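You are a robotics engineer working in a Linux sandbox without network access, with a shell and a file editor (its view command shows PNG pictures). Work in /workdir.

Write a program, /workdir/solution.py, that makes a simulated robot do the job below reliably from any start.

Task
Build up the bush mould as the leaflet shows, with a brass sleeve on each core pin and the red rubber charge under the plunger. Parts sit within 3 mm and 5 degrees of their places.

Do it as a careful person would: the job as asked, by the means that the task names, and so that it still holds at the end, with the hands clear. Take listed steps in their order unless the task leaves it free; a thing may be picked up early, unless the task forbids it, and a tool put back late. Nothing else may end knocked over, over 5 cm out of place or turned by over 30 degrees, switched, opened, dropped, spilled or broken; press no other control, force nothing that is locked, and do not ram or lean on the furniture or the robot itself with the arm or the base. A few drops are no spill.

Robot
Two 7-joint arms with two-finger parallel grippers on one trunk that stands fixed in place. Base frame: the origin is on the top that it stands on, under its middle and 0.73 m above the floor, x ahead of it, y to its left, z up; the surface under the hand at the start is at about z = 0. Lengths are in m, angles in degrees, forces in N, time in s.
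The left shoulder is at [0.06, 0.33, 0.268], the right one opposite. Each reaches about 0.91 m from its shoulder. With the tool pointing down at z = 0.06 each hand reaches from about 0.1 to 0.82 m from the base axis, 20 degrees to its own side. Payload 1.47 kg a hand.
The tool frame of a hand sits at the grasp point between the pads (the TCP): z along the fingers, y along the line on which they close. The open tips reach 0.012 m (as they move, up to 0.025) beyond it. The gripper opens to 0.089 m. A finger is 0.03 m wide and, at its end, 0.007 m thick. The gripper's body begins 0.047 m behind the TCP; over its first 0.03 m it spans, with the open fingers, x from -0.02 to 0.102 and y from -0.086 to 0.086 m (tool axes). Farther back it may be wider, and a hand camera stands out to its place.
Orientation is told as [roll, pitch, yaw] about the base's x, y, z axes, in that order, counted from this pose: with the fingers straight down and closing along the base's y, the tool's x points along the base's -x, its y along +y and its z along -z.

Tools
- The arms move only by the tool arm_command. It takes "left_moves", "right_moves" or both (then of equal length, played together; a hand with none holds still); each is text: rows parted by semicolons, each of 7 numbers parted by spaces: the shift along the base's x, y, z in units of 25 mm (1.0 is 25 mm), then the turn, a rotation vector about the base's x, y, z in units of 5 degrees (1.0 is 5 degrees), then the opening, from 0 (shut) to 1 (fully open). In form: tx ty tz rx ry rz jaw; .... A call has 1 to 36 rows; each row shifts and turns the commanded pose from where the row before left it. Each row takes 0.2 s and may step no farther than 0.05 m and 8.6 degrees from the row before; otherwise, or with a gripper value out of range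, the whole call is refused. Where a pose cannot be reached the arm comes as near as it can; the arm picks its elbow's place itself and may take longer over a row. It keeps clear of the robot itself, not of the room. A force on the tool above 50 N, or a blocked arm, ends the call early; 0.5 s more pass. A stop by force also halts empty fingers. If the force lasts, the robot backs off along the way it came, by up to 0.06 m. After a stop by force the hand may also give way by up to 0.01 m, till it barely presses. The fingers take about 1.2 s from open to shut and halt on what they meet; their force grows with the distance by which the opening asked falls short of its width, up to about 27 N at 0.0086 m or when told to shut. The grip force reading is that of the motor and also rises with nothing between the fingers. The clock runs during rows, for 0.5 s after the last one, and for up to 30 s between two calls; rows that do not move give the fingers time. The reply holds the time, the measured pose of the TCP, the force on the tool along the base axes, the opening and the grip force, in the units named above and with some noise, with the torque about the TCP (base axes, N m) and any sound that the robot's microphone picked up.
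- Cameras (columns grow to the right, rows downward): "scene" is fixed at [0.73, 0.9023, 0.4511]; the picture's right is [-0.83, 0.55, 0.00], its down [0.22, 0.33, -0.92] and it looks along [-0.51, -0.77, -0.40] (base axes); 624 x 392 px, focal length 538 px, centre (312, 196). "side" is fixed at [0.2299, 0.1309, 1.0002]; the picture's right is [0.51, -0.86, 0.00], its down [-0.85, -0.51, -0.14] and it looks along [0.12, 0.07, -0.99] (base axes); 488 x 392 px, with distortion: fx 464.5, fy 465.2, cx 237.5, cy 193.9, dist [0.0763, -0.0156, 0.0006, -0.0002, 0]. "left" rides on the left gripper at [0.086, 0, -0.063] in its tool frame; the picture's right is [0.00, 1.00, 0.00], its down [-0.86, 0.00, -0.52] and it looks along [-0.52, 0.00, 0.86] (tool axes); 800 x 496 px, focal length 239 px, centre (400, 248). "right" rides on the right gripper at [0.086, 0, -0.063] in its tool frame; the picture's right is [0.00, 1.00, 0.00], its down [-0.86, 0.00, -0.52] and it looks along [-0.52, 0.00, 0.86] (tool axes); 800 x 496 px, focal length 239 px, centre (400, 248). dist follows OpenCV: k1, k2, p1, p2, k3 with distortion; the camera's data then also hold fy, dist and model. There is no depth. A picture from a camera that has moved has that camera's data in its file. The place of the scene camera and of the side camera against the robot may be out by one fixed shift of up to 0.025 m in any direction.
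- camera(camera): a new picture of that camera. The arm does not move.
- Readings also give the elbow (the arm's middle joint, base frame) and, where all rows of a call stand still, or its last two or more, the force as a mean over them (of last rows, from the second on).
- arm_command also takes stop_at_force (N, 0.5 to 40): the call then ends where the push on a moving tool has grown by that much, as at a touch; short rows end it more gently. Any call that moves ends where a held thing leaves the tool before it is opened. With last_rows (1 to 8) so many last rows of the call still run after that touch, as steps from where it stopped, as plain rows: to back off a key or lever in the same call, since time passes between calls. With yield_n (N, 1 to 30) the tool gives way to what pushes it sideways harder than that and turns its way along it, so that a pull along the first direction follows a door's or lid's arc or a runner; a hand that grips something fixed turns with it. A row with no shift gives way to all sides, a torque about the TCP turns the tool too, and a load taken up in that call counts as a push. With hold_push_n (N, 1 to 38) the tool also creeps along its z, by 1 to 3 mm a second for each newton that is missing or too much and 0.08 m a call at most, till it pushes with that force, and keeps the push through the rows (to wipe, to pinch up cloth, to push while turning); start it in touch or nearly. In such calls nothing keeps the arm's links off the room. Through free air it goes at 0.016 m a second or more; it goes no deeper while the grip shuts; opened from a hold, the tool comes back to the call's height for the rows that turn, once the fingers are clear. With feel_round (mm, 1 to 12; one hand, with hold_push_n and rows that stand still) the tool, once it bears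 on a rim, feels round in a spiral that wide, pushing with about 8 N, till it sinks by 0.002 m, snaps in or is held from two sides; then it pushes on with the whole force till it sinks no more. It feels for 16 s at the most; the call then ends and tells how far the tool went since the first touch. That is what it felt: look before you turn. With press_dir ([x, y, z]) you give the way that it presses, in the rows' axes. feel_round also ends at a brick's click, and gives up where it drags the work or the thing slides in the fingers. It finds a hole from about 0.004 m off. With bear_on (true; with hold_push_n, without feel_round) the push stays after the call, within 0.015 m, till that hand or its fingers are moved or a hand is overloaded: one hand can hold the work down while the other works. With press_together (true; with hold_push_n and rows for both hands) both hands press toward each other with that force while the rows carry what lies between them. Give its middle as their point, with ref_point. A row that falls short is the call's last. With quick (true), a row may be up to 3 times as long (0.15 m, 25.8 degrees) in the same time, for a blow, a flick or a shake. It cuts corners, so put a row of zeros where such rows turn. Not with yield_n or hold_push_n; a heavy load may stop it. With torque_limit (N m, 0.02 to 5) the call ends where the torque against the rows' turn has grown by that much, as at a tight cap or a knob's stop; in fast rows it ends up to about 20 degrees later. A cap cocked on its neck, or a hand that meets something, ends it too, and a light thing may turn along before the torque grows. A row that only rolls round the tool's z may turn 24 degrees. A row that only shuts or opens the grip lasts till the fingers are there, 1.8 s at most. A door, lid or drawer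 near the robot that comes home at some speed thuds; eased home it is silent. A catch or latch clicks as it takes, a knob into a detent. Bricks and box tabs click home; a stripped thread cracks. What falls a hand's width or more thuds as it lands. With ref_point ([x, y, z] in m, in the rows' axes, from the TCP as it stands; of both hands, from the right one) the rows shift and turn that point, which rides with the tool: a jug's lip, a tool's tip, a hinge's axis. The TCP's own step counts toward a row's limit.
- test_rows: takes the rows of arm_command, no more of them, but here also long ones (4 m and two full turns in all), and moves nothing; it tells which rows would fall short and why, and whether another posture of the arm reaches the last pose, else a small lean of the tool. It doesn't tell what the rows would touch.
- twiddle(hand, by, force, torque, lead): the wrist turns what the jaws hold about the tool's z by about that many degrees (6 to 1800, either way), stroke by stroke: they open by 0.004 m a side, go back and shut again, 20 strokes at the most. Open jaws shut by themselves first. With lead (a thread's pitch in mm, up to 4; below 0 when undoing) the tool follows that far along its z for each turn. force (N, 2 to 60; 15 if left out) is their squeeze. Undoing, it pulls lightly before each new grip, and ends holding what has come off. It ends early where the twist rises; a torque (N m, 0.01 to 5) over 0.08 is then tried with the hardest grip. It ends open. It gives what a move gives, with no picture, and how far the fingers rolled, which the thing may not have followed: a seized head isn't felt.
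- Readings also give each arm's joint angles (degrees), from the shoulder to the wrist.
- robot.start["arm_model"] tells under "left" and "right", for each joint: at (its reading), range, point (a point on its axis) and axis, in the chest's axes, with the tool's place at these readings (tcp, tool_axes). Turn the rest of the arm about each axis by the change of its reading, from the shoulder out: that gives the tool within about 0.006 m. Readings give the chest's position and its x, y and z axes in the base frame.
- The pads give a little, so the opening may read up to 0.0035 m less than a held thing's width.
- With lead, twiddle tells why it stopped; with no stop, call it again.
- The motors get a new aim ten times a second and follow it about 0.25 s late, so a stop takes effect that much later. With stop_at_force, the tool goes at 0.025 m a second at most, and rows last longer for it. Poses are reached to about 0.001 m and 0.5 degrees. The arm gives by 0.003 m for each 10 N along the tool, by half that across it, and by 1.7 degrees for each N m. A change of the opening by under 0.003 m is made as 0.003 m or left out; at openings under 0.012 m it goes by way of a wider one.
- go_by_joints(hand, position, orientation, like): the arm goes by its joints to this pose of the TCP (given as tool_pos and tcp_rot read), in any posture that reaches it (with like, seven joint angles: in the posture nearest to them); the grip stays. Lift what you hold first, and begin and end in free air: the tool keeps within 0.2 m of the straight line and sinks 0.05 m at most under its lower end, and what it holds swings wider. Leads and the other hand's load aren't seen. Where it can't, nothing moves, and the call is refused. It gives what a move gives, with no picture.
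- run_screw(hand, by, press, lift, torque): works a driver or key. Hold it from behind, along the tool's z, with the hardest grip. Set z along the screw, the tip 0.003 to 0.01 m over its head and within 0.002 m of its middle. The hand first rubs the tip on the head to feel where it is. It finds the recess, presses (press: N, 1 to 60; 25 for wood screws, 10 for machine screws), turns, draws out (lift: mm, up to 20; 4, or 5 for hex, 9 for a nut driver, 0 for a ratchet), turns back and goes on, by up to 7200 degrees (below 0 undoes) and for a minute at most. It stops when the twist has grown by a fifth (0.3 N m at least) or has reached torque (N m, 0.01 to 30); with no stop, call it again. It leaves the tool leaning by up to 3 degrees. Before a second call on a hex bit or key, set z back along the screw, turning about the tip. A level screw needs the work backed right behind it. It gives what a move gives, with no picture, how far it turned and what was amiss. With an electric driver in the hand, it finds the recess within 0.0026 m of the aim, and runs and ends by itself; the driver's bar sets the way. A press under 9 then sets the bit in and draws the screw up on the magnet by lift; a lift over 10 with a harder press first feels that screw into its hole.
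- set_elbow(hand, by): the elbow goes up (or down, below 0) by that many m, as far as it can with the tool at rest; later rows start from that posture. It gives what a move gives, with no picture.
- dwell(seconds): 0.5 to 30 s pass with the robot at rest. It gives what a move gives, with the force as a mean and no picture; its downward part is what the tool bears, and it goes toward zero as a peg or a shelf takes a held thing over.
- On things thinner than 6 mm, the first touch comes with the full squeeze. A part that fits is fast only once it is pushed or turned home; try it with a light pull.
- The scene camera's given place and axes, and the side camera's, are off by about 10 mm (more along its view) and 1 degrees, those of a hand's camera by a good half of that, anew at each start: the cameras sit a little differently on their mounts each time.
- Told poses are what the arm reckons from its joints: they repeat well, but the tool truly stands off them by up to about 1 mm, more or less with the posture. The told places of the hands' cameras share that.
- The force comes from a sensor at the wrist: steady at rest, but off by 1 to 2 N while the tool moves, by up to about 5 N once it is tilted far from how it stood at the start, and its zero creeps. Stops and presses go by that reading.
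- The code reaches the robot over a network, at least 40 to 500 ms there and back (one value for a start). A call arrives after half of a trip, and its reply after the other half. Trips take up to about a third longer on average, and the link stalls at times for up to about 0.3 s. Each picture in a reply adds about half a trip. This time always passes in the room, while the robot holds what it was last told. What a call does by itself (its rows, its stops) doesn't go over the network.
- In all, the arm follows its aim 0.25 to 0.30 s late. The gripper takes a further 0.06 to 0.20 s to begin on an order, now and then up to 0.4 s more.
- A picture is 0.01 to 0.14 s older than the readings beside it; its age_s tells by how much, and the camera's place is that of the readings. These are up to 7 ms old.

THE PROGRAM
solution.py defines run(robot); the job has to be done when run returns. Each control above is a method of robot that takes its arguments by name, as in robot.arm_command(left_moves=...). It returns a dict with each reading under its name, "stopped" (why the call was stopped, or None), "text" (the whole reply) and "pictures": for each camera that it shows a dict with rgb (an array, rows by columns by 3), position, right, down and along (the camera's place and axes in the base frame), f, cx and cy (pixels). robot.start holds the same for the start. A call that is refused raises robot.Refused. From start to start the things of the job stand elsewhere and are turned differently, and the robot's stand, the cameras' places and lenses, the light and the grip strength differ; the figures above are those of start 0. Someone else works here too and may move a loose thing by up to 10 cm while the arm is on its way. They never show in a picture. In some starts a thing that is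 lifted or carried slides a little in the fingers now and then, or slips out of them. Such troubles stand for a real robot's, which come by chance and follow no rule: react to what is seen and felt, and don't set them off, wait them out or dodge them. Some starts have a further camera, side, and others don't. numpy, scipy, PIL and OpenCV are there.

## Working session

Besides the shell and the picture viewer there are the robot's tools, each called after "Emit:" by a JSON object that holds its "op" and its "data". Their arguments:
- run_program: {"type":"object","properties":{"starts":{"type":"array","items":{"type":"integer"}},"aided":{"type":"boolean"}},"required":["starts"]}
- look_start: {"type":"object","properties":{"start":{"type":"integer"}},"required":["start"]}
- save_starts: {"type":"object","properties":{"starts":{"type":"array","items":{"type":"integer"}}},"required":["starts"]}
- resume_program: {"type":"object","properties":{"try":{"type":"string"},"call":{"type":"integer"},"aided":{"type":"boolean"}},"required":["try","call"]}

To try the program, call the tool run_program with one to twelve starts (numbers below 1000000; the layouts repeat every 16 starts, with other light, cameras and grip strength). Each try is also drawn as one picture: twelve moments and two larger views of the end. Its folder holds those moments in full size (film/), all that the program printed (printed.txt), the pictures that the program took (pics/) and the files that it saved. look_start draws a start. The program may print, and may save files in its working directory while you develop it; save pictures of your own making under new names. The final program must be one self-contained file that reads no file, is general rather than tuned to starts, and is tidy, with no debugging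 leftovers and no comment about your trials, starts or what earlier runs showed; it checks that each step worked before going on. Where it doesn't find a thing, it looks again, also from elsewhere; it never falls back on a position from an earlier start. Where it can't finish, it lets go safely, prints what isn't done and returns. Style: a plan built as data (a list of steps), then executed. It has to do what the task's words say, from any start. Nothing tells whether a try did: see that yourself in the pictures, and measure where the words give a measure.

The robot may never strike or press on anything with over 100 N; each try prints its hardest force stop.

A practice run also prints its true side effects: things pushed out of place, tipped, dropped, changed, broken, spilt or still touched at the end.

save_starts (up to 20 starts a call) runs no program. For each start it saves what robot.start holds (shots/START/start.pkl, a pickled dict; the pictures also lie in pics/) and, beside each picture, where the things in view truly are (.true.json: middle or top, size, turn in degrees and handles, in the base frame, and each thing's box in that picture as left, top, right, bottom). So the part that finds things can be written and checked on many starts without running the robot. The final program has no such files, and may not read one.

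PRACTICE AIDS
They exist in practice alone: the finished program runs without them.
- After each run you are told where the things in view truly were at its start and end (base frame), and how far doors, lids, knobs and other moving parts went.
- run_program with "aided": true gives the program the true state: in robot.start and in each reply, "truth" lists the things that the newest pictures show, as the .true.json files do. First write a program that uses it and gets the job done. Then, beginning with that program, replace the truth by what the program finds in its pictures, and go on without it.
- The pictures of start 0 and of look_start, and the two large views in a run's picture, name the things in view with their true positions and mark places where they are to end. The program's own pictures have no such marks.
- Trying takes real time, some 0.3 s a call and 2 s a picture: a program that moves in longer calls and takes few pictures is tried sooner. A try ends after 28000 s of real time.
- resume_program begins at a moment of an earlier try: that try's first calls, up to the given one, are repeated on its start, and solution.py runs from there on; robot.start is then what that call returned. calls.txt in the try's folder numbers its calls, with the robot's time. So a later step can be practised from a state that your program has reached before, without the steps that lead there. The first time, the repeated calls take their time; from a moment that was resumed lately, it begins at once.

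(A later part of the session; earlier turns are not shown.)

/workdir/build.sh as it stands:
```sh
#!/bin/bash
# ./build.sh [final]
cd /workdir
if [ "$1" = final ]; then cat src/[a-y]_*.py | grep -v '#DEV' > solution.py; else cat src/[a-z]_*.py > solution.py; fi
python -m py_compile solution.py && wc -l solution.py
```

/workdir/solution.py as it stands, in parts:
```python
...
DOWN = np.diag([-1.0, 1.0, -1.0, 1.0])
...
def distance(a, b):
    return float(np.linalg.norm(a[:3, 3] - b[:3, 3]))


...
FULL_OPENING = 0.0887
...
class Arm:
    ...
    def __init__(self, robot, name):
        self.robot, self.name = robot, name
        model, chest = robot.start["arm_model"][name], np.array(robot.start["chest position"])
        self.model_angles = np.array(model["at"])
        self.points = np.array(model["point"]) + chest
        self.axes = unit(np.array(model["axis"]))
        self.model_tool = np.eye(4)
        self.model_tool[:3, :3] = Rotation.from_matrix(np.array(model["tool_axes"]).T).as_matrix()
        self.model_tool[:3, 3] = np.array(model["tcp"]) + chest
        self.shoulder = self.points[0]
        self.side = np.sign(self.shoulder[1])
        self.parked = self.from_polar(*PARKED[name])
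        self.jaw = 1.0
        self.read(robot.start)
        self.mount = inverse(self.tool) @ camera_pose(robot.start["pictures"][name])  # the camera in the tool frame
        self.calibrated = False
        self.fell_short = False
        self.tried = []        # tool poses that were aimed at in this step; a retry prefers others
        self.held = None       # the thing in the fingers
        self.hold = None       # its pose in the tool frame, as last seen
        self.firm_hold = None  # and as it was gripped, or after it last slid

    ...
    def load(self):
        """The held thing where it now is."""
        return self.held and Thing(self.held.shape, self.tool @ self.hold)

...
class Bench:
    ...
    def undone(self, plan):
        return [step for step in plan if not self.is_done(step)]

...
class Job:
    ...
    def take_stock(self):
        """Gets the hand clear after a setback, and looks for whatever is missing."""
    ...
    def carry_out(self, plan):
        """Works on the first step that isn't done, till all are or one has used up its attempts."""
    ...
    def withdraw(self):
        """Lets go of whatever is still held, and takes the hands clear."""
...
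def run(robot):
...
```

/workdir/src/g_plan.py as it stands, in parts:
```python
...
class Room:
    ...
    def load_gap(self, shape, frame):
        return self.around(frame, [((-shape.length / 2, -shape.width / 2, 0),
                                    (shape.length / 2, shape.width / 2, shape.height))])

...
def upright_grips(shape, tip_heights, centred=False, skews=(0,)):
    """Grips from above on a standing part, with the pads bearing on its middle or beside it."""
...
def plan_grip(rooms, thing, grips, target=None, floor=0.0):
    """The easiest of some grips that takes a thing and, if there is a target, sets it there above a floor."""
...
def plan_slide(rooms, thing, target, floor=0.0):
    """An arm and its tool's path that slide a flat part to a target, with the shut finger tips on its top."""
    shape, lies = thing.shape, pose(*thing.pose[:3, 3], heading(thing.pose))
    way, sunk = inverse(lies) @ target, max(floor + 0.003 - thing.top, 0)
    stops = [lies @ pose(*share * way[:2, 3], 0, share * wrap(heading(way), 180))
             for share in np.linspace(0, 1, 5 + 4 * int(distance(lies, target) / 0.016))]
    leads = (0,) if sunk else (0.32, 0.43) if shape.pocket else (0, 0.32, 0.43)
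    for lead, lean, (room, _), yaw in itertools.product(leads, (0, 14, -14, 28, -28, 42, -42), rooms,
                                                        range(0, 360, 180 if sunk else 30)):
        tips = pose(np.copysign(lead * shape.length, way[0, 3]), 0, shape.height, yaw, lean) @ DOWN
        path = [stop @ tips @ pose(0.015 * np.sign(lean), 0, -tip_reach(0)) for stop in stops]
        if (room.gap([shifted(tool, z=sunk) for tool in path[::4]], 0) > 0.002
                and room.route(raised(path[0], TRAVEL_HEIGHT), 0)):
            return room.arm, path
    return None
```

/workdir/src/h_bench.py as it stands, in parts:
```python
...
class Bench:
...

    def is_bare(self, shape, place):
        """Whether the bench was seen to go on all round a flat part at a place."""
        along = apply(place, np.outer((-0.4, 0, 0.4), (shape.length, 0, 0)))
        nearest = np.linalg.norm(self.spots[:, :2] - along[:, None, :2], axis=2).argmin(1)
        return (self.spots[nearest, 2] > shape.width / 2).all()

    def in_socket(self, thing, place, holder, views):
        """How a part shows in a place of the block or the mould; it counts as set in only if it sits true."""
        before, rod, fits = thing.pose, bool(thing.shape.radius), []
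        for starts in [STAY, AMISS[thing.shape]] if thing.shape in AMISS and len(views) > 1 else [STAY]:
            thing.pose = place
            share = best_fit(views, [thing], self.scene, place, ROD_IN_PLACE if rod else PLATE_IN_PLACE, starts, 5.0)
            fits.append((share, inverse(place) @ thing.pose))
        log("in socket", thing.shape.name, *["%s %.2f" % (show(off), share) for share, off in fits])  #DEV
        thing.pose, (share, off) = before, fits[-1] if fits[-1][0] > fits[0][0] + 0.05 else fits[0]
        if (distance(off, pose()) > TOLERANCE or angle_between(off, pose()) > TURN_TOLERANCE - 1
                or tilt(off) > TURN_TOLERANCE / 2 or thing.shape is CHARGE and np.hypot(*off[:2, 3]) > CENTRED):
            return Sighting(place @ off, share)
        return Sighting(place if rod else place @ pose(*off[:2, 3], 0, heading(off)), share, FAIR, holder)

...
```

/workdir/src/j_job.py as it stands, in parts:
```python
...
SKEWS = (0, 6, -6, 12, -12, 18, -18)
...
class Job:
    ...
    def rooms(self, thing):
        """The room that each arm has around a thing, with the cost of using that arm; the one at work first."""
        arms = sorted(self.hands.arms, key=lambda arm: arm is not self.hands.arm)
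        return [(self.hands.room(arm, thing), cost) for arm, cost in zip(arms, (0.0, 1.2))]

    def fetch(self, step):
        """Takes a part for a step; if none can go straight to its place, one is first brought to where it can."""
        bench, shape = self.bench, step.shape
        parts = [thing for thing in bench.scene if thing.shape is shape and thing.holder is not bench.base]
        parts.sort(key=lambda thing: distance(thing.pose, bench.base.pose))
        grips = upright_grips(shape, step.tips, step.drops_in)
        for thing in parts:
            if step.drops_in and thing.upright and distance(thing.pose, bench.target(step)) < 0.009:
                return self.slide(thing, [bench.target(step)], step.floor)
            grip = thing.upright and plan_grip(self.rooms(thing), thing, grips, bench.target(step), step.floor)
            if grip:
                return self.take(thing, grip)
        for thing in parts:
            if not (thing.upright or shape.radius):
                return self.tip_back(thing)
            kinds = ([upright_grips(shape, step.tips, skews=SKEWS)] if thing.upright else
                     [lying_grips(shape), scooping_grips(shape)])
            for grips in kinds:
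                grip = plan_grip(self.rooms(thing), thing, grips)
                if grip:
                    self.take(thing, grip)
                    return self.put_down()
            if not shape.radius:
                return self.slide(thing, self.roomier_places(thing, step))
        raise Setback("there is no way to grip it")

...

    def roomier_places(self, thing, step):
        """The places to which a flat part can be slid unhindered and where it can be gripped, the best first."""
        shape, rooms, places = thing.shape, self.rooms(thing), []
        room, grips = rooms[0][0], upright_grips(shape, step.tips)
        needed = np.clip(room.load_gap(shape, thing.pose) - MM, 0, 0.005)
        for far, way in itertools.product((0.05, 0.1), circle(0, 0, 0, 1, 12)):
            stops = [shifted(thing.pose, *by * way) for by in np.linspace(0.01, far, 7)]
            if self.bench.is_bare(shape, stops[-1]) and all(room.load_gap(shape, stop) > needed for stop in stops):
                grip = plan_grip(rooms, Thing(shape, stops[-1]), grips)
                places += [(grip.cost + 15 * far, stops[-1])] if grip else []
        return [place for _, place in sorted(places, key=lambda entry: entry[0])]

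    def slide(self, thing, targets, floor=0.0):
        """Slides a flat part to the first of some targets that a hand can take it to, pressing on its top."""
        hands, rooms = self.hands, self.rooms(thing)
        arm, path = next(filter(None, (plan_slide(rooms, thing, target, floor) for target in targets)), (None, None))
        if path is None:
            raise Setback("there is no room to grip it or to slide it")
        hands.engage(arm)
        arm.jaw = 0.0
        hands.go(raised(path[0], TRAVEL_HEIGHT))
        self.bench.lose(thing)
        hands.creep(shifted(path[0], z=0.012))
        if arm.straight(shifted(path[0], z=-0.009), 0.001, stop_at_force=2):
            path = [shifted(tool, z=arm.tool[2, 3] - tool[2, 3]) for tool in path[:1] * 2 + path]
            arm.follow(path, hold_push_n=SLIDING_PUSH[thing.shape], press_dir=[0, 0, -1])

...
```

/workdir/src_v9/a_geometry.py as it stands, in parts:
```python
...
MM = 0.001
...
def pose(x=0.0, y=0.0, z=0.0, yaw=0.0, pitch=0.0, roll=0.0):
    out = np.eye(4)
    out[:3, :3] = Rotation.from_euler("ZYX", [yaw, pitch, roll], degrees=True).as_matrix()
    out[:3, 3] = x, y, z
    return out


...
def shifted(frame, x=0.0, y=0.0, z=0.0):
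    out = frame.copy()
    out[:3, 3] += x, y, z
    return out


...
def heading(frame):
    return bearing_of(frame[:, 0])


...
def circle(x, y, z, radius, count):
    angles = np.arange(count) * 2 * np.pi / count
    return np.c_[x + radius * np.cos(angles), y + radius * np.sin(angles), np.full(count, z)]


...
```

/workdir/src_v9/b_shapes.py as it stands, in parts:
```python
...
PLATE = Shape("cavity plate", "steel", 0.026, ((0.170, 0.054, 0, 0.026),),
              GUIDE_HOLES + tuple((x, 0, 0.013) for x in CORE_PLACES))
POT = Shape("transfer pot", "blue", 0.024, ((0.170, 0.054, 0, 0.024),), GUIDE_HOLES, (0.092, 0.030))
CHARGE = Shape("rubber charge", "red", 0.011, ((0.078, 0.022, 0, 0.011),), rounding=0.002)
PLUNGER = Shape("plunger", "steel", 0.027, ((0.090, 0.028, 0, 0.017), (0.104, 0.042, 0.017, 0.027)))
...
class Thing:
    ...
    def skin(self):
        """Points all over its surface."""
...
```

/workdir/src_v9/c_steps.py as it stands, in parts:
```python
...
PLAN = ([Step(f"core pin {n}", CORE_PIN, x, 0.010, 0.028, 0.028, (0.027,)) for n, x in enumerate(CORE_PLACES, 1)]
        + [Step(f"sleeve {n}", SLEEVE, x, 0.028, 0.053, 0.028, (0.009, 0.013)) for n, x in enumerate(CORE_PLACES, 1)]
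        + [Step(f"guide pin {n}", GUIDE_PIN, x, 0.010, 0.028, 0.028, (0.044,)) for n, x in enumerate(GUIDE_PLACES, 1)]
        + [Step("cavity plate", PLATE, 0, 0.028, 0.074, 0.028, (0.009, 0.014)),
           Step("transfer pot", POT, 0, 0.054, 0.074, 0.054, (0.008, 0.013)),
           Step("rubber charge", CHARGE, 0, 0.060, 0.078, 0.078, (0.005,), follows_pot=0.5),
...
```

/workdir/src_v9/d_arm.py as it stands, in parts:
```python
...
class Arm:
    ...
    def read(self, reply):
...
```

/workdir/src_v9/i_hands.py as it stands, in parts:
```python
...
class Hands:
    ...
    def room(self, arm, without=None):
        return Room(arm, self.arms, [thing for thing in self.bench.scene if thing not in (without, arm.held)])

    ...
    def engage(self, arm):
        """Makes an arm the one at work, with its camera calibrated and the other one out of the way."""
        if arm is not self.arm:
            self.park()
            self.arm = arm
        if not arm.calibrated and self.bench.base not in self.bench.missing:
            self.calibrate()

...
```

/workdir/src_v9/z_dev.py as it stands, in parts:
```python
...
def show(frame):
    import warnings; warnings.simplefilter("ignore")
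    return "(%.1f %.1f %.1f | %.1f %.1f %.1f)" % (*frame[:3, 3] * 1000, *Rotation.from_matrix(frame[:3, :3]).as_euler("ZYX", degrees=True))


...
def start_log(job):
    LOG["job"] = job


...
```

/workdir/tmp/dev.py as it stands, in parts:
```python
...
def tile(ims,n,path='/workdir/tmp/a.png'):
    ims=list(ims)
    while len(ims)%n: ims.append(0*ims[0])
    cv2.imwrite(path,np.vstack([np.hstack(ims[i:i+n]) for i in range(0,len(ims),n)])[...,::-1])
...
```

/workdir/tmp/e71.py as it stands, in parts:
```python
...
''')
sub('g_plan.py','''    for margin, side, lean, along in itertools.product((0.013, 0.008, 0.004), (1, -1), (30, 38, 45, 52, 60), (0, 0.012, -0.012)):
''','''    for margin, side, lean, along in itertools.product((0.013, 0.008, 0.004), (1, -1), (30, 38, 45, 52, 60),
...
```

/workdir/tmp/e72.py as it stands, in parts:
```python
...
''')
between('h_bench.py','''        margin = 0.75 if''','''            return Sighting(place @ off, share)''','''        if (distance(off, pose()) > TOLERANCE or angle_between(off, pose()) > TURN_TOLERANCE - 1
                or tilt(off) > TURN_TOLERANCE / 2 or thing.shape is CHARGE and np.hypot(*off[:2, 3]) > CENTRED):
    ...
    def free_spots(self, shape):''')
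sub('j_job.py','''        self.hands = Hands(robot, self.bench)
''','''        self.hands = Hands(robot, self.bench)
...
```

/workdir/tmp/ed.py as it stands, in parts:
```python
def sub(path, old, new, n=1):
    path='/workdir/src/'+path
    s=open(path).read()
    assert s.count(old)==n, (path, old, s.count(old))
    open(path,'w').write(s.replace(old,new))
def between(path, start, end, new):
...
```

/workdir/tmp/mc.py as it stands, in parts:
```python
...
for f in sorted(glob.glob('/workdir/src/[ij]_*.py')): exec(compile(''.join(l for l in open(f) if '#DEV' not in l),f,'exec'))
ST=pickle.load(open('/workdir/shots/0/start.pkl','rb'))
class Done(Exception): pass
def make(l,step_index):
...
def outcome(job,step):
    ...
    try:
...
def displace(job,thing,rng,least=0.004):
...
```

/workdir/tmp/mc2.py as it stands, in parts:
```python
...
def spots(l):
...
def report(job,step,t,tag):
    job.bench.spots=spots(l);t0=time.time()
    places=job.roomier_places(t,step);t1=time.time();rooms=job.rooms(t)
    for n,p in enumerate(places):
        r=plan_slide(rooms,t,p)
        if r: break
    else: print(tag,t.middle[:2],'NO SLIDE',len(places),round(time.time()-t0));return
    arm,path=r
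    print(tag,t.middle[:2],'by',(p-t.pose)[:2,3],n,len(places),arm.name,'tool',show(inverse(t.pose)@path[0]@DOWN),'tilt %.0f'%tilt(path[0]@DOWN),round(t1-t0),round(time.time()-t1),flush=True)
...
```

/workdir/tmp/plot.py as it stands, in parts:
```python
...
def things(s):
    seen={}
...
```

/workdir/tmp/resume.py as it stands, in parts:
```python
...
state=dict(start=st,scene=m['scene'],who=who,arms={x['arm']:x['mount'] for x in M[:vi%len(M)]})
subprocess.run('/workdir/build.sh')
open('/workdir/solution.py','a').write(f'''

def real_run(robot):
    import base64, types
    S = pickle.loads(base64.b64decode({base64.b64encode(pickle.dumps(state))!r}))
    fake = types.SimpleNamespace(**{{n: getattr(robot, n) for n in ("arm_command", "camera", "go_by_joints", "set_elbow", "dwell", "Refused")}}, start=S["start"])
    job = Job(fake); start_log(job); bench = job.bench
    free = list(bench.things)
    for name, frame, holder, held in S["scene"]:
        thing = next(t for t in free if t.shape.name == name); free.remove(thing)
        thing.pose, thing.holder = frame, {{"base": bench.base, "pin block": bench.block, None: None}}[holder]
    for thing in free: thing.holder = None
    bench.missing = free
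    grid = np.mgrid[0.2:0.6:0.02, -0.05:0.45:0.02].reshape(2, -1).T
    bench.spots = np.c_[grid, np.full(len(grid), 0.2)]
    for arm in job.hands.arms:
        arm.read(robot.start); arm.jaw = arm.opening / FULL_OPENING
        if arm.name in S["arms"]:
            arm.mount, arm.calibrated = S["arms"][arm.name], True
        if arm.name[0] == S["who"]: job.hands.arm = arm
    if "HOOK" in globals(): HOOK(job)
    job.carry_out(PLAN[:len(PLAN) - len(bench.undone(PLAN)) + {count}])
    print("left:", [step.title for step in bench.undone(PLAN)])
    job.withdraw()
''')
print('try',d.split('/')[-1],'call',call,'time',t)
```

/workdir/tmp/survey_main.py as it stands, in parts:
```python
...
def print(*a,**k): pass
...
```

```bash
cd /workdir && cat > tmp/mc3.py <<'EOF'
exec(open('/workdir/tmp/mc2.py').read().split("if __name__=='__main__':\n    l=15")[0])
ims=[]
def why(job,step,t):
    job.bench.spots=S=spots(l);shape=t.shape;rooms=job.rooms(t);room=rooms[0][0];grips=upright_grips(shape,step.tips)
    g0=room.load_gap(shape,t.pose);needed=np.clip(g0-MM,0,0.005);print(l,step.title,'gap',g0)
    for far in (0.05,0.1):
        out=[]
        for k,way in enumerate(circle(0,0,0,1,12)):
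            stops=[shifted(t.pose,*by*way) for by in np.linspace(0.01,far,7)]
            free=all(room.load_gap(shape,s)>needed for s in stops)
            out.append(f"{k*30}:{'B' if job.bench.is_bare(shape,stops[-1]) else '-'}{'F' if free else '-'}{'G' if free and plan_grip(rooms,Thing(shape,stops[-1]),grips) else '-'}")
        print(far,*out)
    im=np.zeros((500,500,3),np.uint8);px=lambda p:(int((p[0]-0.05)*500),int((0.7-p[1])*500))
    for s in S: cv2.rectangle(im,tuple(np.array(px(s))-5),tuple(np.array(px(s))+5),(int(min(s[2]*2500,200)),)*3,-1)
    for o in job.bench.scene:
        for p in o.skin(): cv2.circle(im,px(p),1,(255,60,60) if o is t else (60,200,255))
    ims.append(im)
l=15;job=make(15,8);t=next(x for x in job.bench.things if x.shape is PLATE);t.pose=pose(.773,-.038,0,180);why(job,PLAN[8],t)
for l,si,k in ((9,9,0),(13,11,5)):
    job=make(l,si);step=PLAN[si];b=job.bench
    t=next(x for x in b.things if x.shape is step.shape and x.holder is not b.base)
    displace(job,t,np.random.default_rng([l,si,k]));why(job,step,t)
tile(ims,3)
EOF
OMP_NUM_THREADS=1 python tmp/mc3.py
```

```text
15 cavity plate gap 0.009221406922659346
0.05 0:-F- 30:-FG 60:--- 90:--- 120:--- 150:-FG 180:-F- 210:B-- 240:--- 270:--- 300:--- 330:---
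0.1 0:-F- 30:--- 60:--- 90:--- 120:--- 150:--- 180:BF- 210:B-- 240:B-- 270:--- 300:--- 330:---
9 transfer pot gap 0.0053382745999373295
0.05 0:-FG 30:-FG 60:--- 90:B-- 120:--- 150:--- 180:--- 210:--- 240:-FG 270:-FG 300:-F- 330:BF-
0.1 0:--- 30:-FG 60:--- 90:--- 120:--- 150:--- 180:--- 210:--- 240:-FG 270:--- 300:--- 330:---
13 plunger gap 0.03
0.05 0:-F- 30:BF- 60:BF- 90:-F- 120:-F- 150:-F- 180:-F- 210:-F- 240:-F- 270:-F- 300:-F- 330:-F-
0.1 0:-F- 30:BF- 60:BF- 90:BF- 120:-F- 150:BF- 180:BF- 210:-F- 240:-F- 270:-F- 300:-F- 330:-F-
```

View /workdir/tmp/a.png

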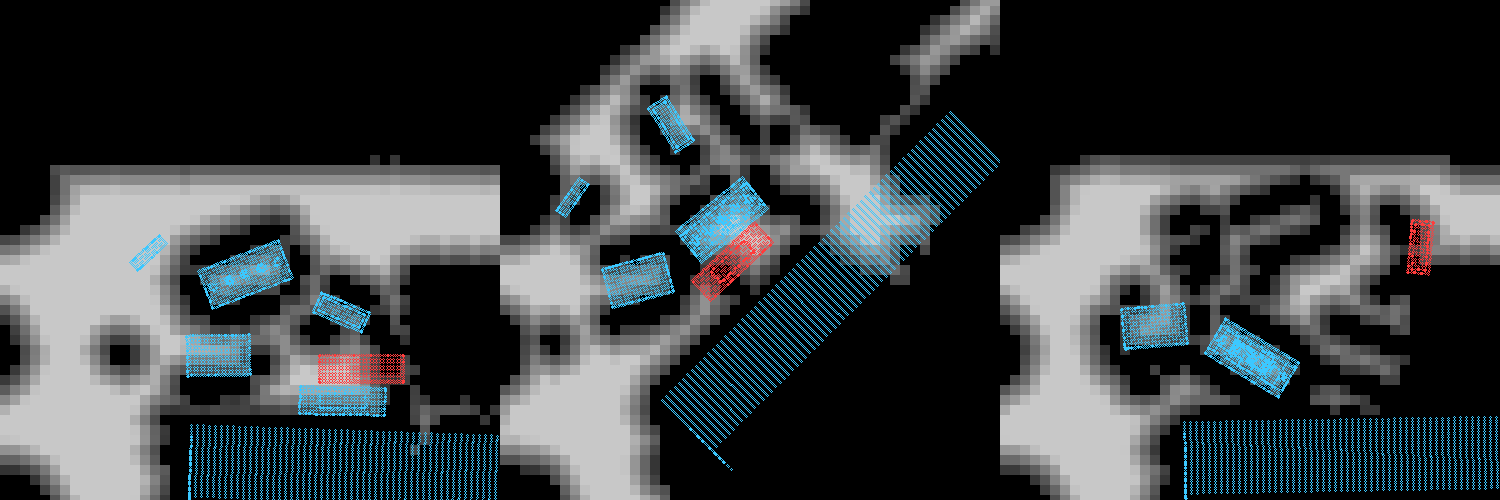

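```bash
cd /workdir && python - <<'EOF'
import sys; sys.path.insert(0,'tmp')
from ed import sub, between
between('h_bench.py','    def is_bare(self, shape, place):','    def in_socket(self','''    def is_on_bench(self, place):
        """Whether a place lies well within what was seen of the bench."""
        seen = np.vstack([self.spots[self.spots[:, 2] > 0.04], self.base.middle])[:, :2].astype(np.float32)
        return cv2.pointPolygonTest(cv2.convexHull(seen), place[:2, 3].tolist(), False) > 0

''')
between('j_job.py','    def roomier_places(self, thing, step):','    def slide(self','''    def roomier_places(self, thing, grips):
        """The places to which a flat part can be slid unhindered and where it can be gripped, the best first."""
        shape, rooms, places = thing.shape, self.rooms(thing), []
        room = rooms[0][0]
        needed = np.clip(room.load_gap(shape, thing.pose) - MM, 0, 0.005)
        for far, way in itertools.product((0.05, 0.1), circle(0, 0, 0, 1, 12)):
            *stops, place = (shifted(thing.pose, *by * way) for by in np.linspace(0.01, far, 7))
            if self.bench.is_on_bench(place) and all(room.load_gap(shape, stop) > needed for stop in stops + [place]):
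                grip = plan_grip(rooms, Thing(shape, place), grips)
                if grip:
                    places.append((grip.cost + 15 * far + 20 * distance(place, self.bench.base.pose), place))
        return [place for _, place in sorted(places, key=lambda entry: entry[0])]

''')
sub('j_job.py','self.roomier_places(thing, step))','self.roomier_places(thing, kinds[0]))')
EOF
sed -i 's/job.roomier_places(t,step)/job.roomier_places(t,upright_grips(step.shape,step.tips,skews=SKEWS))/' tmp/mc2.py; ./build.sh final; awk 'length>120' solution.py; OMP_NUM_THREADS=1 timeout 560 python tmp/mc2.py
```

```text
1966 solution.py
2015 [ 0.773 -0.038] by [-0.043  0.025] 0 2 left tool (-1.7 0.0 54.7 | 0.0 28.0 0.0) tilt 28 12 1
14 rubber charge 9 [0.152 0.339] by [0.1 0. ] 0 11 left tool (2.6 -4.6 39.3 | 120.0 -42.0 0.0) tilt 42 5 1
1 rubber charge 2 [0.169 0.299] by [ 0.087 -0.05 ] 0 16 left tool (0.9 -1.5 39.7 | -60.0 -28.0 0.0) tilt 28 5 1
1 rubber charge 9 [0.158 0.313] by [ 0.087 -0.05 ] 0 14 left tool (-2.6 4.6 39.3 | -60.0 -42.0 0.0) tilt 42 6 2
5 transfer pot 1 [ 0.824 -0.092] by [-0.087  0.05 ] 0 3 right tool (-54.4 1.7 52.7 | -90.0 28.0 -0.0) tilt 28 12 1
5 transfer pot 2 [ 0.813 -0.07 ] by [-0.087  0.05 ] 0 6 left tool (-53.5 1.5 52.7 | -120.0 28.0 0.0) tilt 28 13 1
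5 transfer pot 6 [ 0.825 -0.035] by [-0.087  0.05 ] 0 8 left tool (-53.5 1.5 52.7 | -120.0 28.0 0.0) tilt 28 17 1
5 transfer pot 7 [ 0.797 -0.088] by [-0.087  0.05 ] 0 5 left tool (-53.5 1.5 52.7 | -120.0 28.0 0.0) tilt 28 11 1
5 transfer pot 9 [ 0.797 -0.06 ] by [-0.05   0.087] 0 8 left tool (-52.9 0.9 52.7 | -150.0 28.0 0.0) tilt 28 12 1
9 transfer pot 0 [0.515 0.177] by [-0.025 -0.043] 0 8 left tool (-54.4 0.0 48.6 | 0.0 0.0 0.0) tilt 0 2 0
9 transfer pot 5 [0.531 0.191] by [-0.025 -0.043] 0 8 left tool (-54.4 0.0 48.6 | -0.0 0.0 0.0) tilt 0 3 0
9 rubber charge 8 [0.161 0.277] by [0.1 0. ] 0 15 left tool (0.9 1.5 39.7 | 60.0 -28.0 -0.0) tilt 28 6 1
9 rubber charge 9 [0.134 0.25 ] by [0.1 0. ] 0 15 left tool (0.9 1.5 39.7 | 60.0 -28.0 -0.0) tilt 28 5 1
11 rubber charge 1 [0.301 0.297] by [0.025 0.043] 0 13 left tool (-0.0 0.0 35.6 | 60.0 0.0 0.0) tilt 0 4 0
13 transfer pot 7 [ 0.854 -0.003] by [-0.1  0. ] 0 9 left tool (-52.9 -0.9 52.7 | 150.0 28.0 0.0) tilt 28 14 1
13 plunger 5 [0.891 0.206] by [-0.1  0. ] 0 5 left tool (-2.6 -4.6 55.3 | -120.0 42.0 0.0) tilt 42 32 1
13 plunger 7 [0.863 0.152] by [-0.1  0. ] 0 9 left tool (0.0 1.7 55.7 | -90.0 28.0 0.0) tilt 28 29 1
15 transfer pot 5 [ 0.793 -0.123] by [-0.087  0.05 ] 0 9 right tool (-54.4 0.0 48.6 | 0.0 0.0 0.0) tilt 0 15 1
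```

```bash
cd /workdir && cat > tmp/harness.py <<'EOF'
# usage: harness.py LAYOUT STEPS_DONE [hookfile]  -> dev build that sets its state from the true layout
import sys,subprocess,base64
args=sys.argv[1:]
exec(open('/workdir/tmp/mc2.py').read().split("if __name__=='__main__':\n    l=15")[0])
l,done=int(args[0]),int(args[1]);job=make(l,done);b=job.bench
st=pickle.load(open('/workdir/shots/0/start.pkl','rb'))
for p in st['pictures'].values(): p.pop('rgb')
st={k:v for k,v in st.items() if k not in('text','truth')}
state=dict(start=st,things=[(t.pose,None if t.holder is None else b.things.index(t.holder)) for t in b.things],spots=spots(l).astype(np.float32))
subprocess.run('/workdir/build.sh')
open('/workdir/solution.py','a').write(f'''

def real_run(robot):
    import base64, types
    S = pickle.loads(base64.b64decode({base64.b64encode(pickle.dumps(state))!r}))
    fake = types.SimpleNamespace(**{{n: getattr(robot, n) for n in ("arm_command", "camera", "go_by_joints", "set_elbow", "dwell", "Refused")}}, start=S["start"])
    job = Job(fake); start_log(job); bench = job.bench
    for thing, (frame, holder) in zip(bench.things, S["things"]):
        thing.pose, thing.holder = frame, None if holder is None else bench.things[holder]
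    bench.missing, bench.spots = [], S["spots"]
    for arm in job.hands.arms:
        arm.read(robot.start); arm.jaw = arm.opening / FULL_OPENING
    plain = job.slide
    def slide(thing, targets, floor=0.0):
        print("slide", thing.shape.name, show(thing.pose), "to", show(targets[0]) if targets else None); log("SLIDE")
        plain(thing, targets, floor); log("SLID")
        print("  tool", job.hands.arm.name, show(job.hands.arm.tool @ DOWN))
        job.take_stock(); print("  now", show(thing.pose))
    job.slide = slide
    HOOK(job)
    print("left:", [step.title for step in bench.undone(PLAN)])
    job.withdraw()

'''+open(args[2]).read())
EOF
cat > tmp/hook_2015.py <<'EOF'
def HOOK(job):
    next(t for t in job.bench.things if t.shape is PLATE).pose = pose(.773, -.038, 0, 180)
    job.carry_out(PLAN)
EOF
python tmp/harness.py 15 8 tmp/hook_2015.py; tail -n 3 runs/039_start2015/calls.txt
```

```text
2070 solution.py
216 410.3 s arm_command
217 448.1 s arm_command
218 450.8 s arm_command
```

Emit:
{"op": "resume_program", "data": {"try": "039_start2015", "call": 218}}

```text
start 2015: the program ran to its end; ended at 841 s after 159 calls; force stops 0; side effects: none; picture: runs/040_start2015/film.png
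truly, at the start (base frame, m): mould base middle [0.541, 0.151, 0.014], turned 21.0 degrees; core pin middle [0.529, 0.013, 0.026], turned 91.0 degrees; core pin middle [0.487, 0.012, 0.026], turned 91.0 degrees; core pin middle [0.445, 0.011, 0.026], turned 91.0 degrees; guide pin middle [0.516, -0.033, 0.036], turned 91.0 degrees; guide pin middle [0.46, -0.035, 0.036], turned 91.0 degrees; brass sleeve middle [0.594, -0.06, 0.013], turned 82.0 degrees; brass sleeve middle [0.312, 0.016, 0.013], turned -114.0 degrees; brass sleeve middle [0.402, -0.113, 0.013], turned 113.0 degrees; cavity plate middle [0.721, -0.008, 0.013], turned 180.0 degrees; transfer pot middle [0.735, -0.102, 0.012], turned -1.0 degrees; rubber charge middle [0.347, 0.194, 0.006], turned 43.0 degrees; mould plunger middle [0.733, 0.075, 0.014], turned 157.0 degrees; pin block middle [0.487, -0.011, 0.009], turned -179.0 degrees; mould leaflet middle [0.645, -0.255, 0.133], turned 178.0 degrees
truly, at the end (base frame, m): mould base middle [0.541, 0.151, 0.014], turned 21.0 degrees; core pin middle [0.51, 0.138, 0.032], turned 142.0 degrees; core pin middle [0.542, 0.151, 0.032], turned 122.0 degrees; core pin middle [0.573, 0.163, 0.032], turned 126.0 degrees; guide pin middle [0.477, 0.126, 0.042], turned 81.0 degrees; guide pin middle [0.606, 0.176, 0.042], turned 126.0 degrees; brass sleeve middle [0.51, 0.138, 0.041], turned 134.0 degrees; brass sleeve middle [0.542, 0.151, 0.041], turned -47.0 degrees; brass sleeve middle [0.574, 0.163, 0.041], turned 166.0 degrees; cavity plate middle [0.542, 0.151, 0.041], turned -159.0 degrees; transfer pot middle [0.542, 0.152, 0.066], turned 21.0 degrees; rubber charge middle [0.542, 0.151, 0.065], turned 21.0 degrees; mould plunger middle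 [0.542, 0.152, 0.084], turned -158.0 degrees
slide cavity plate (773.0 -38.0 0.0 | 180.0 0.0 0.0) to (729.7 -13.0 0.0 | 180.0 0.0 0.0)
  tool left (774.9 -37.8 46.3 | 179.8 28.3 -0.2)
  now (772.5 -36.9 0.0 | -0.0 0.0 0.0)
left: []
```

```bash
cd /workdir; sed -n '/^SLIDE/,+40p' runs/040_start2015/log.txt | cut -c1-300 | head -60
```

```text
SLIDE
    468.6 l (186.8 601.0 398.8 | -114.8 0.0 -0.2) F[-0.8, -0.6, 0.4] T[0.09, -0.12, 0.0] w53.6 g0 j[-23, 118, 17] 
    475.0 l (522.1 157.9 235.1 | 159.5 -0.2 0.2) F[-0.8, -0.6, 0.3] T[0.09, -0.12, -0.01] w53.6 g0 j[7, 110, 0] 
    view 0
    479.1 l (551.7 168.7 204.1 | 59.6 0.2 0.0) F[-0.7, -0.8, 0.4] T[0.11, -0.12, -0.01] w53.6 g0 j[12, 108, -101] 
    view 1
    481.8 l (534.5 170.3 149.1 | 109.4 -0.1 0.1) F[-0.8, -0.7, 0.4] T[0.1, -0.12, -0.01] w53.6 g0 j[8, 117, -50] 
    view 2
    485.7 l (522.1 144.1 203.5 | -160.5 0.0 -0.2) F[-0.8, -0.6, 0.3] T[0.09, -0.12, 0.0] w53.6 g0 j[4, 113, 42] 
    view 3
    489.0 l (540.8 130.9 148.5 | -90.3 0.0 -0.1) F[-0.8, -0.3, 0.4] T[0.04, -0.13, 0.0] w53.6 g0 j[-1, 112, 112] 
    view 4
calibrate left (85.3 2.7 -61.7 | -0.2 -31.3 0.1) (541.6 151.6 0.0 | 21.4 0.2 0.1) [0.82, 0.85, 0.8, 0.81, 0.79]
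    492.5 l (540.9 130.8 148.6 | -90.4 -0.1 0.0) F[-0.9, -0.4, 0.5] T[0.05, -0.14, 0.0] w0.0 g22 j[-1, 112, 112] 
    496.8 l (774.4 -37.4 128.0 | -179.5 28.0 0.2) F[-1.0, -0.8, 0.4] T[0.13, -0.11, 0.04] w0.0 g23 j[5, 46, 42] 
    500.4 l (774.9 -37.7 66.7 | 179.9 27.9 0.2) F[-0.9, -0.8, 0.3] T[0.11, -0.09, 0.04] w0.0 g22 j[4, 47, 44] 
    505.7 l (774.9 -37.8 46.3 | 179.8 28.3 -0.2) F[-0.8, -0.8, 1.0] T[0.13, -0.08, 0.05] w0.0 g22 j[3, 47, 45] 
SLID
    508.4 l (774.5 -37.5 126.5 | 179.8 28.3 -0.2) F[-0.9, -0.5, 0.3] T[0.08, -0.08, 0.02] w0.0 g22 j[4, 47, 42] 
    510.7 l (691.8 -63.9 169.1 | 152.7 14.7 0.1) F[-0.7, -0.4, 0.3] T[0.07, -0.09, 0.01] w0.0 g23 j[18, 57, 12] 
    view 5
    515.6 l (766.8 -12.4 171.2 | 62.6 0.2 -30.1) F[-0.9, -0.4, 0.4] T[0.07, -0.09, 0.03] w0.0 g22 j[32, 66, -75] 
    view 6
elbow
    517.0 l (766.0 -12.4 171.1 | 62.6 0.2 -30.1) F[-1.1, -0.5, 0.4] T[0.09, -0.11, 0.05] w0.0 g22 j[23, 67, -79] 
    525.0 l (543.6 67.4 142.7 | -134.6 -0.1 10.3) F[-0.8, -0.3, 0.4] T[0.06, -0.12, 0.01] w0.0 g22 j[14, 117, 74] 
    527.8 l (680.7 -11.4 140.7 | -117.1 0.2 14.9) F[-0.9, -0.3, 0.3] T[0.06, -0.12, 0.01] w0.0 g22 j[8, 77, 96] 
    view 7
in socket cavity plate (-0.1 -0.1 -0.0 | 0.1 0.0 -0.0) 0.15
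seek cavity plate [773, -37, 13]u 0.79*0.81 [739, -37, 13]u 0.40*0.65 [807, -37, 13]u 0.39*0.65
    559.1 l (691.1 -62.5 169.1 | 152.8 14.8 0.2) F[-0.7, -0.4, 0.2] T[0.07, -0.1, 0.01] w0.0 g22 j[24, 57, 15] 
    view 8
    564.3 l (765.9 -10.5 171.1 | 62.7 -0.1 -30.2) F[-0.9, -0.3, 0.3] T[0.05, -0.08, 0.03] w0.0 g22 j[35, 66, -73] 
    view 9
elbow
    565.8 l (766.2 -10.3 170.5 | 62.7 -0.1 -30.2) F[-1.1, -0.5, 0.2] T[0.07, -0.13, 0.06] w0.0 g22 j[16, 68, -83] 
    573.8 l (543.6 66.0 142.6 | -134.5 -0.1 10.7) F[-0.7, -0.3, 0.3] T[0.06, -0.11, 0.0] w0.0 g22 j[6, 117, 71] 
    576.6 l (680.3 -13.5 139.7 | -117.3 0.2 15.1) F[-0.9, -0.4, 0.3] T[0.06, -0.13, 0.02] w0.0 g22 j[2, 77, 93] 
    view 10
in socket cavity plate (0.1 0.0 0.0 | 1.0 0.2 -0.0) 0.18
close cavity plate [773, -37, 13]u 0.77*0.82 [807, -37, 13]u 0.37*0.65 [542, 152, 41]uS 0.18*0.60
```

```bash
cd /workdir && python - <<'EOF'
import sys; sys.path.insert(0,'tmp')
from ed import sub
sub('g_plan.py','(0.32, 0.43) if shape.pocket else (0, 0.32, 0.43)','(0.32, 0.43) if shape.holes else (0, 0.32, 0.43)  # in lengths from its middle')
EOF
cat > tmp/hook_2015.py <<'EOF'
def HOOK(job):
    of = lambda shape: next(t for t in job.bench.things if t.shape is shape)
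    of(PLATE).pose = pose(.773, -.038, 0, 180)
    job.hands.engage(job.hands.left)
    job.slide(of(PLATE), job.roomier_places(of(PLATE), upright_grips(PLATE, PLAN[8].tips, skews=SKEWS)))
    for shape, at in ((PLUNGER, (.87, .2)), (CHARGE, (.158, .313)), (POT, (.79, -.115))):
        try:
            job.slide(of(shape), [pose(*at, 0, heading(of(shape).pose))])
        except Setback as setback:
            print("hook:", setback); job.take_stock()
    print("--- plan"); job.carry_out(PLAN)
EOF
python tmp/harness.py 15 8 tmp/hook_2015.py; awk 'length>120' src/g_plan.py
```

```text
2070 solution.py
```

Emit:
{"op": "resume_program", "data": {"try": "039_start2015", "call": 218}}

```text
start 2015: the program ran to its end; ended at 2226 s after 464 calls; force stops 0; side effects: none; picture: runs/041_start2015/film.png
truly, at the start (base frame, m): mould base middle [0.541, 0.151, 0.014], turned 21.0 degrees; core pin middle [0.529, 0.013, 0.026], turned 91.0 degrees; core pin middle [0.487, 0.012, 0.026], turned 91.0 degrees; core pin middle [0.445, 0.011, 0.026], turned 91.0 degrees; guide pin middle [0.516, -0.033, 0.036], turned 91.0 degrees; guide pin middle [0.46, -0.035, 0.036], turned 91.0 degrees; brass sleeve middle [0.594, -0.06, 0.013], turned 82.0 degrees; brass sleeve middle [0.312, 0.016, 0.013], turned -114.0 degrees; brass sleeve middle [0.402, -0.113, 0.013], turned 113.0 degrees; cavity plate middle [0.721, -0.008, 0.013], turned 180.0 degrees; transfer pot middle [0.735, -0.102, 0.012], turned -1.0 degrees; rubber charge middle [0.347, 0.194, 0.006], turned 43.0 degrees; mould plunger middle [0.733, 0.075, 0.014], turned 157.0 degrees; pin block middle [0.487, -0.011, 0.009], turned -179.0 degrees; mould leaflet middle [0.645, -0.255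, 0.133], turned 178.0 degrees
truly, at the end (base frame, m): mould base middle [0.541, 0.151, 0.014], turned 21.0 degrees; core pin middle [0.51, 0.138, 0.032], turned 142.0 degrees; guide pin middle [0.477, 0.126, 0.042], turned 81.0 degrees; guide pin middle [0.606, 0.176, 0.042], turned 126.0 degrees; brass sleeve middle [0.51, 0.138, 0.041], turned 134.0 degrees; brass sleeve middle [0.542, 0.151, 0.041], turned -47.0 degrees; brass sleeve middle [0.574, 0.163, 0.041], turned 166.0 degrees; cavity plate middle [0.542, 0.151, 0.041], turned -159.0 degrees; transfer pot middle [0.791, -0.117, 0.012], turned -3.0 degrees; rubber charge middle [0.338, 0.2, 0.006], turned 43.0 degrees; mould plunger middle [0.872, 0.199, 0.014], turned 165.0 degrees
slide cavity plate (773.0 -38.0 0.0 | 180.0 0.0 0.0) to (729.7 -13.0 0.0 | 180.0 0.0 0.0)
  tool left (689.7 -16.8 52.2 | -179.9 15.2 0.7)
  now (731.1 -13.7 0.0 | -1.0 0.0 0.0)
slide plunger (733.0 75.0 0.0 | 157.0 0.0 0.0) to (870.0 200.0 0.0 | 157.0 0.0 0.0)
  tool left (874.6 199.0 54.2 | 157.2 28.5 -0.1)
  now (871.8 199.1 -0.0 | 165.5 0.0 0.0)
slide rubber charge (347.0 194.0 0.0 | 43.0 0.0 0.0) to (158.0 313.0 0.0 | 43.0 0.0 0.0)
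  tool left (157.0 311.6 28.5 | 162.7 -27.9 -0.1)
  now (338.1 201.5 -0.0 | 43.5 0.0 0.0)
slide transfer pot (735.0 -102.0 0.0 | -1.0 0.0 0.0) to (790.0 -115.0 0.0 | -1.0 0.0 0.0)
  tool right (848.4 -114.7 52.5 | 178.6 28.9 -0.3)
  now (790.3 -114.8 0.0 | 178.9 0.0 0.0)
--- plan
transfer pot: the grip missed
transfer pot: the grip missed
transfer pot: the grip missed
transfer pot: the grip missed
transfer pot: the grip missed
transfer pot: the grip missed
transfer pot: the grip missed
transfer pot: the grip missed
transfer pot: the grip missed
transfer pot: the grip missed
transfer pot: the grip missed
transfer pot: the grip missed
left: ['transfer pot', 'rubber charge', 'plunger']
```

```bash
cd /workdir && L=runs/041_start2015/log.txt; awk '/^SLIDE/{n++} n==3' $L | grep -v view | cut -c1-220 | head -12; echo ....; grep -n -i "missed" $L | head -3; n=$(grep -n -i "missed" $L | head -1 | cut -d: -f1); sed -n "$((n-24)),$((n+1))p" $L | cut -c1-260; grep -n "^grip" $L | cut -c1-200 | tail -n 14
```

```text
SLIDE
    682.1 l (346.0 195.1 126.8 | 163.0 -28.2 0.3) F[-0.5, 0.0, 0.3] T[-0.02, -0.11, -0.01] w0.0 g22 j[28, 131, 5] 
    686.4 l (345.9 194.9 51.9 | 163.2 -28.0 -0.1) F[-0.7, 0.1, 0.5] T[-0.03, -0.13, -0.01] w0.0 g22 j[27, 135, 9] 
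    690.0 l (346.1 194.9 39.0 | 163.2 -28.0 -0.1) F[-0.6, 0.1, 1.2] T[-0.01, -0.11, -0.01] w0.0 g22 j[29, 135, 10] stopped in row 15 (left hand): the force on the tool changed by as much as was asked; the commanded pose 
    697.8 l (233.6 263.6 28.3 | 162.6 -27.9 0.0) F[0.1, -2.0, 4.0] T[-0.11, -0.08, 0.01] w0.0 g22 j[28, 162, -2] 
    703.0 l (157.0 311.6 28.5 | 162.7 -27.9 -0.1) F[1.4, -0.8, 3.8] T[-0.07, -0.16, -0.01] w0.0 g22 j[24, 178, -11] 
SLID
    704.1 l (156.8 311.6 28.5 | 162.7 -28.1 -0.1) F[-0.7, 0.3, 0.8] T[-0.03, -0.08, -0.01] w0.0 g22 j[24, 178, -11] 
    705.2 l (157.0 311.5 28.5 | 162.7 -28.1 -0.1) F[-0.7, 0.2, 0.7] T[-0.04, -0.1, -0.02] w0.0 g22 j[24, 178, -11] 
    708.3 l (303.3 147.6 181.3 | 154.8 0.1 -0.2) F[-0.9, 0.1, 0.2] T[-0.02, -0.13, -0.01] w0.0 g22 j[28, 152, -4] 
elbow
    709.6 l (303.0 147.9 181.0 | 154.8 0.2 -0.2) F[-0.8, 0.1, 0.3] T[-0.01, -0.12, -0.01] w0.0 g23 j[21, 153, 1] 
....
202:SETBACK the grip missed
239:SETBACK the grip missed
277:SETBACK the grip missed
    916.0 r (539.5 150.8 110.9 | -158.4 14.2 -0.5) F[0.1, 0.4, -5.2] T[-0.06, 0.02, -0.02] w54.0 g28 j[-9, 86, 26] 
at mouth (0, 0) (0.9 -0.1 -0.0 | -0.3 -0.0 0.6)
    924.0 r (539.3 150.3 62.1 | -158.6 14.2 -0.3) F[0.3, 0.6, -2.5] T[-0.19, 0.19, -0.04] w54.0 g28 j[-10, 87, 25] stopped in row 36 (right hand): the force on the tool changed by as much as was asked; the commanded pose now lies on the row's line, as far alon
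underside at 8 0.0284
before release (0.5 -0.1 0.4 | -179.8 -0.0 -0.3)
    925.7 r (539.4 150.8 62.2 | -158.6 14.2 -0.3) F[0.0, 0.2, 0.2] T[-0.04, 0.02, -0.01] w63.6 g0 j[-10, 87, 25] 
    928.7 r (539.3 150.8 107.1 | -158.6 14.2 -0.3) F[0.1, 0.4, -0.2] T[-0.05, 0.01, -0.02] w63.6 g0 j[-10, 86, 25] 
    view 41
in socket cavity plate (0.9 0.3 0.5 | 0.1 0.1 0.2) 0.87
==== done: cavity plate
    931.0 r (539.3 150.7 126.7 | -158.6 14.2 -0.3) F[-0.2, 0.3, -0.4] T[-0.03, -0.04, -0.02] w63.6 g0 j[-10, 85, 25] 
grip right 3.53 (-1.7 0.0 20.8 | 0.0 21.0 0.0) 0.054 0.068 -12
    938.0 r (787.3 -112.1 128.6 | 179.1 20.8 12.3) F[-0.1, 0.6, -0.2] T[-0.08, -0.02, -0.03] w67.6 g0 j[-21, 52, 27] 
    view 42
    941.9 r (787.6 -111.4 67.7 | 179.0 21.2 11.9) F[-0.4, 0.4, -0.1] T[-0.05, -0.05, -0.01] w67.6 g0 j[-21, 56, 29] 
    view 43
    943.8 r (786.5 -112.3 67.7 | 179.0 21.2 11.9) F[-0.1, 0.3, 0.0] T[-0.03, 0.0, -0.01] w67.6 g0 j[-21, 56, 29] 
    945.4 r (787.2 -110.9 67.4 | 178.7 20.8 11.9) F[-0.4, 0.1, -0.1] T[-0.02, -0.05, 0.0] w67.6 g0 j[-21, 55, 29] 
    947.1 r (787.7 -111.8 67.9 | 178.7 20.8 11.9) F[0.0, 0.2, -0.1] T[-0.03, 0.01, -0.02] w67.6 g0 j[-21, 55, 29] 
    950.5 r (787.3 -111.8 34.2 | 179.3 21.1 12.3) F[0.0, 0.6, 0.1] T[-0.08, 0.01, -0.04] w67.6 g0 j[-21, 55, 30] 
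at pick (0.3 0.1 -0.2 | -0.3 0.2 -0.2)
    view 44
    952.6 r (787.3 -111.4 34.5 | 179.3 21.1 12.2) F[-0.2, 0.9, 0.0] T[-0.07, -0.03, -0.05] w56.7 g28 j[-21, 56, 29] 
    954.2 r (787.3 -111.6 34.4 | 179.3 21.1 12.2) F[-0.3, 0.6, -0.2] T[-0.09, -0.04, -0.03] w65.9 g0 j[-21, 56, 29] 
SETBACK the grip missed
    957.1 r (787.3 -111.7 129.9 | 179.3 21.1 12.2) F[0.0, 0.6, 0.1] T[-0.07, 0.01, -0.04] w65.9 g0 j[-21, 53, 27] 
148:grip right 0.79 (-1.1 0.0 20.4 | 0.0 14.0 0.0) 0.054 0.068 0
189:grip right 3.53 (-1.7 0.0 20.8 | 0.0 21.0 0.0) 0.054 0.068 -12
228:grip right 3.76 (1.7 0.0 20.8 | 0.0 -21.0 0.0) 0.054 0.068 12
266:grip right 4.55 (-1.7 0.0 20.8 | 0.0 21.0 0.0) 0.054 0.068 -12
305:grip right 4.79 (1.7 0.0 20.8 | 0.0 -21.0 0.0) 0.054 0.068 12
347:grip right 5.57 (-1.7 0.0 20.8 | 0.0 21.0 0.0) 0.054 0.068 -12
385:grip right 5.80 (1.7 0.0 20.8 | 0.0 -21.0 0.0) 0.054 0.068 12
426:grip right 6.59 (-1.7 0.0 20.8 | 0.0 21.0 0.0) 0.054 0.068 -12
462:grip right 6.81 (1.7 0.0 20.8 | 0.0 -21.0 0.0) 0.054 0.068 12
504:grip right 7.60 (-1.7 0.0 20.8 | 0.0 21.0 0.0) 0.054 0.068 -12
544:grip right 7.84 (1.7 0.0 20.8 | 0.0 -21.0 0.0) 0.054 0.068 12
583:grip right 8.64 (-1.7 0.0 20.8 | 0.0 21.0 0.0) 0.054 0.068 -12
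620:grip right 8.86 (1.7 0.0 20.8 | 0.0 -21.0 0.0) 0.054 0.068 12
```

```bash
cd /workdir && cat > tmp/mc4.py <<'EOF'
exec(open('/workdir/tmp/mc2.py').read().split("if __name__=='__main__':\n    l=15")[0])
import collections
def out2(job,step):
    def slide(*a): raise Done('slide')
    job.slide=slide;job.roomier_places=lambda *a:[]
    o=outcome(job,step)
    return o+(f' skew {abs(job.taken[1].skew)}' if o=='via' else '')
part=int(sys.argv[1]);res=collections.Counter()
for l in range(part,16,2):
    for si in (8,9,10,11):
        o=out2(make(l,si),PLAN[si])
        if o!='direct': print('undisturbed',l,PLAN[si].title,o,flush=True)
        for k in range(10):
            job=make(l,si);step=PLAN[si];b=job.bench
            t=next(x for x in b.things if x.shape is step.shape and x.holder is not b.base)
            displace(job,t,np.random.default_rng([l,si,k]),0.008);res[step.title,out2(job,step)]+=1
print(sorted(res.items()))
EOF
OMP_NUM_THREADS=1 timeout 560 python tmp/mc4.py 0 > tmp/mc0.txt 2>&1 & OMP_NUM_THREADS=1 timeout 560 python tmp/mc4.py 1 > tmp/mc1.txt 2>&1; wait; cat tmp/mc0.txt tmp/mc1.txt; grep -h "^grip" runs/0[0-3]*/log.txt | awk '$NF!=0 && NF==12' | cut -c1-90 | sort | uniq -c | head; grep -l -E "^grip.* -?(6|12|18)$" runs/*/log.txt
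```

```text
undisturbed 14 rubber charge via skew 12
[(('cavity plate', 'direct'), 80), (('plunger', 'direct'), 80), (('rubber charge', 'direct'), 71), (('rubber charge', 'slide'), 1), (('rubber charge', 'via skew 0'), 3), (('rubber charge', 'via skew 12'), 4), (('rubber charge', 'via skew 6'), 1), (('transfer pot', 'direct'), 78), (('transfer pot', 'via skew 12'), 1), (('transfer pot', 'via skew 6'), 1)]
undisturbed 1 rubber charge via skew 12
undisturbed 13 plunger via skew 12
[(('cavity plate', 'direct'), 80), (('plunger', 'direct'), 71), (('plunger', 'slide'), 2), (('plunger', 'via skew 18'), 3), (('plunger', 'via skew 6'), 4), (('rubber charge', 'direct'), 66), (('rubber charge', 'slide'), 5), (('rubber charge', 'via skew 0'), 2), (('rubber charge', 'via skew 12'), 4), (('rubber charge', 'via skew 18'), 1), (('rubber charge', 'via skew 6'), 2), (('transfer pot', 'direct'), 67), (('transfer pot', 'slide'), 7), (('transfer pot', 'via skew 12'), 6)]
runs/010_start13/log.txt
runs/013_start13/log.txt
runs/019_start49/log.txt
runs/019_start62/log.txt
runs/025_start61/log.txt
runs/025_start62/log.txt
runs/041_start2015/log.txt
```

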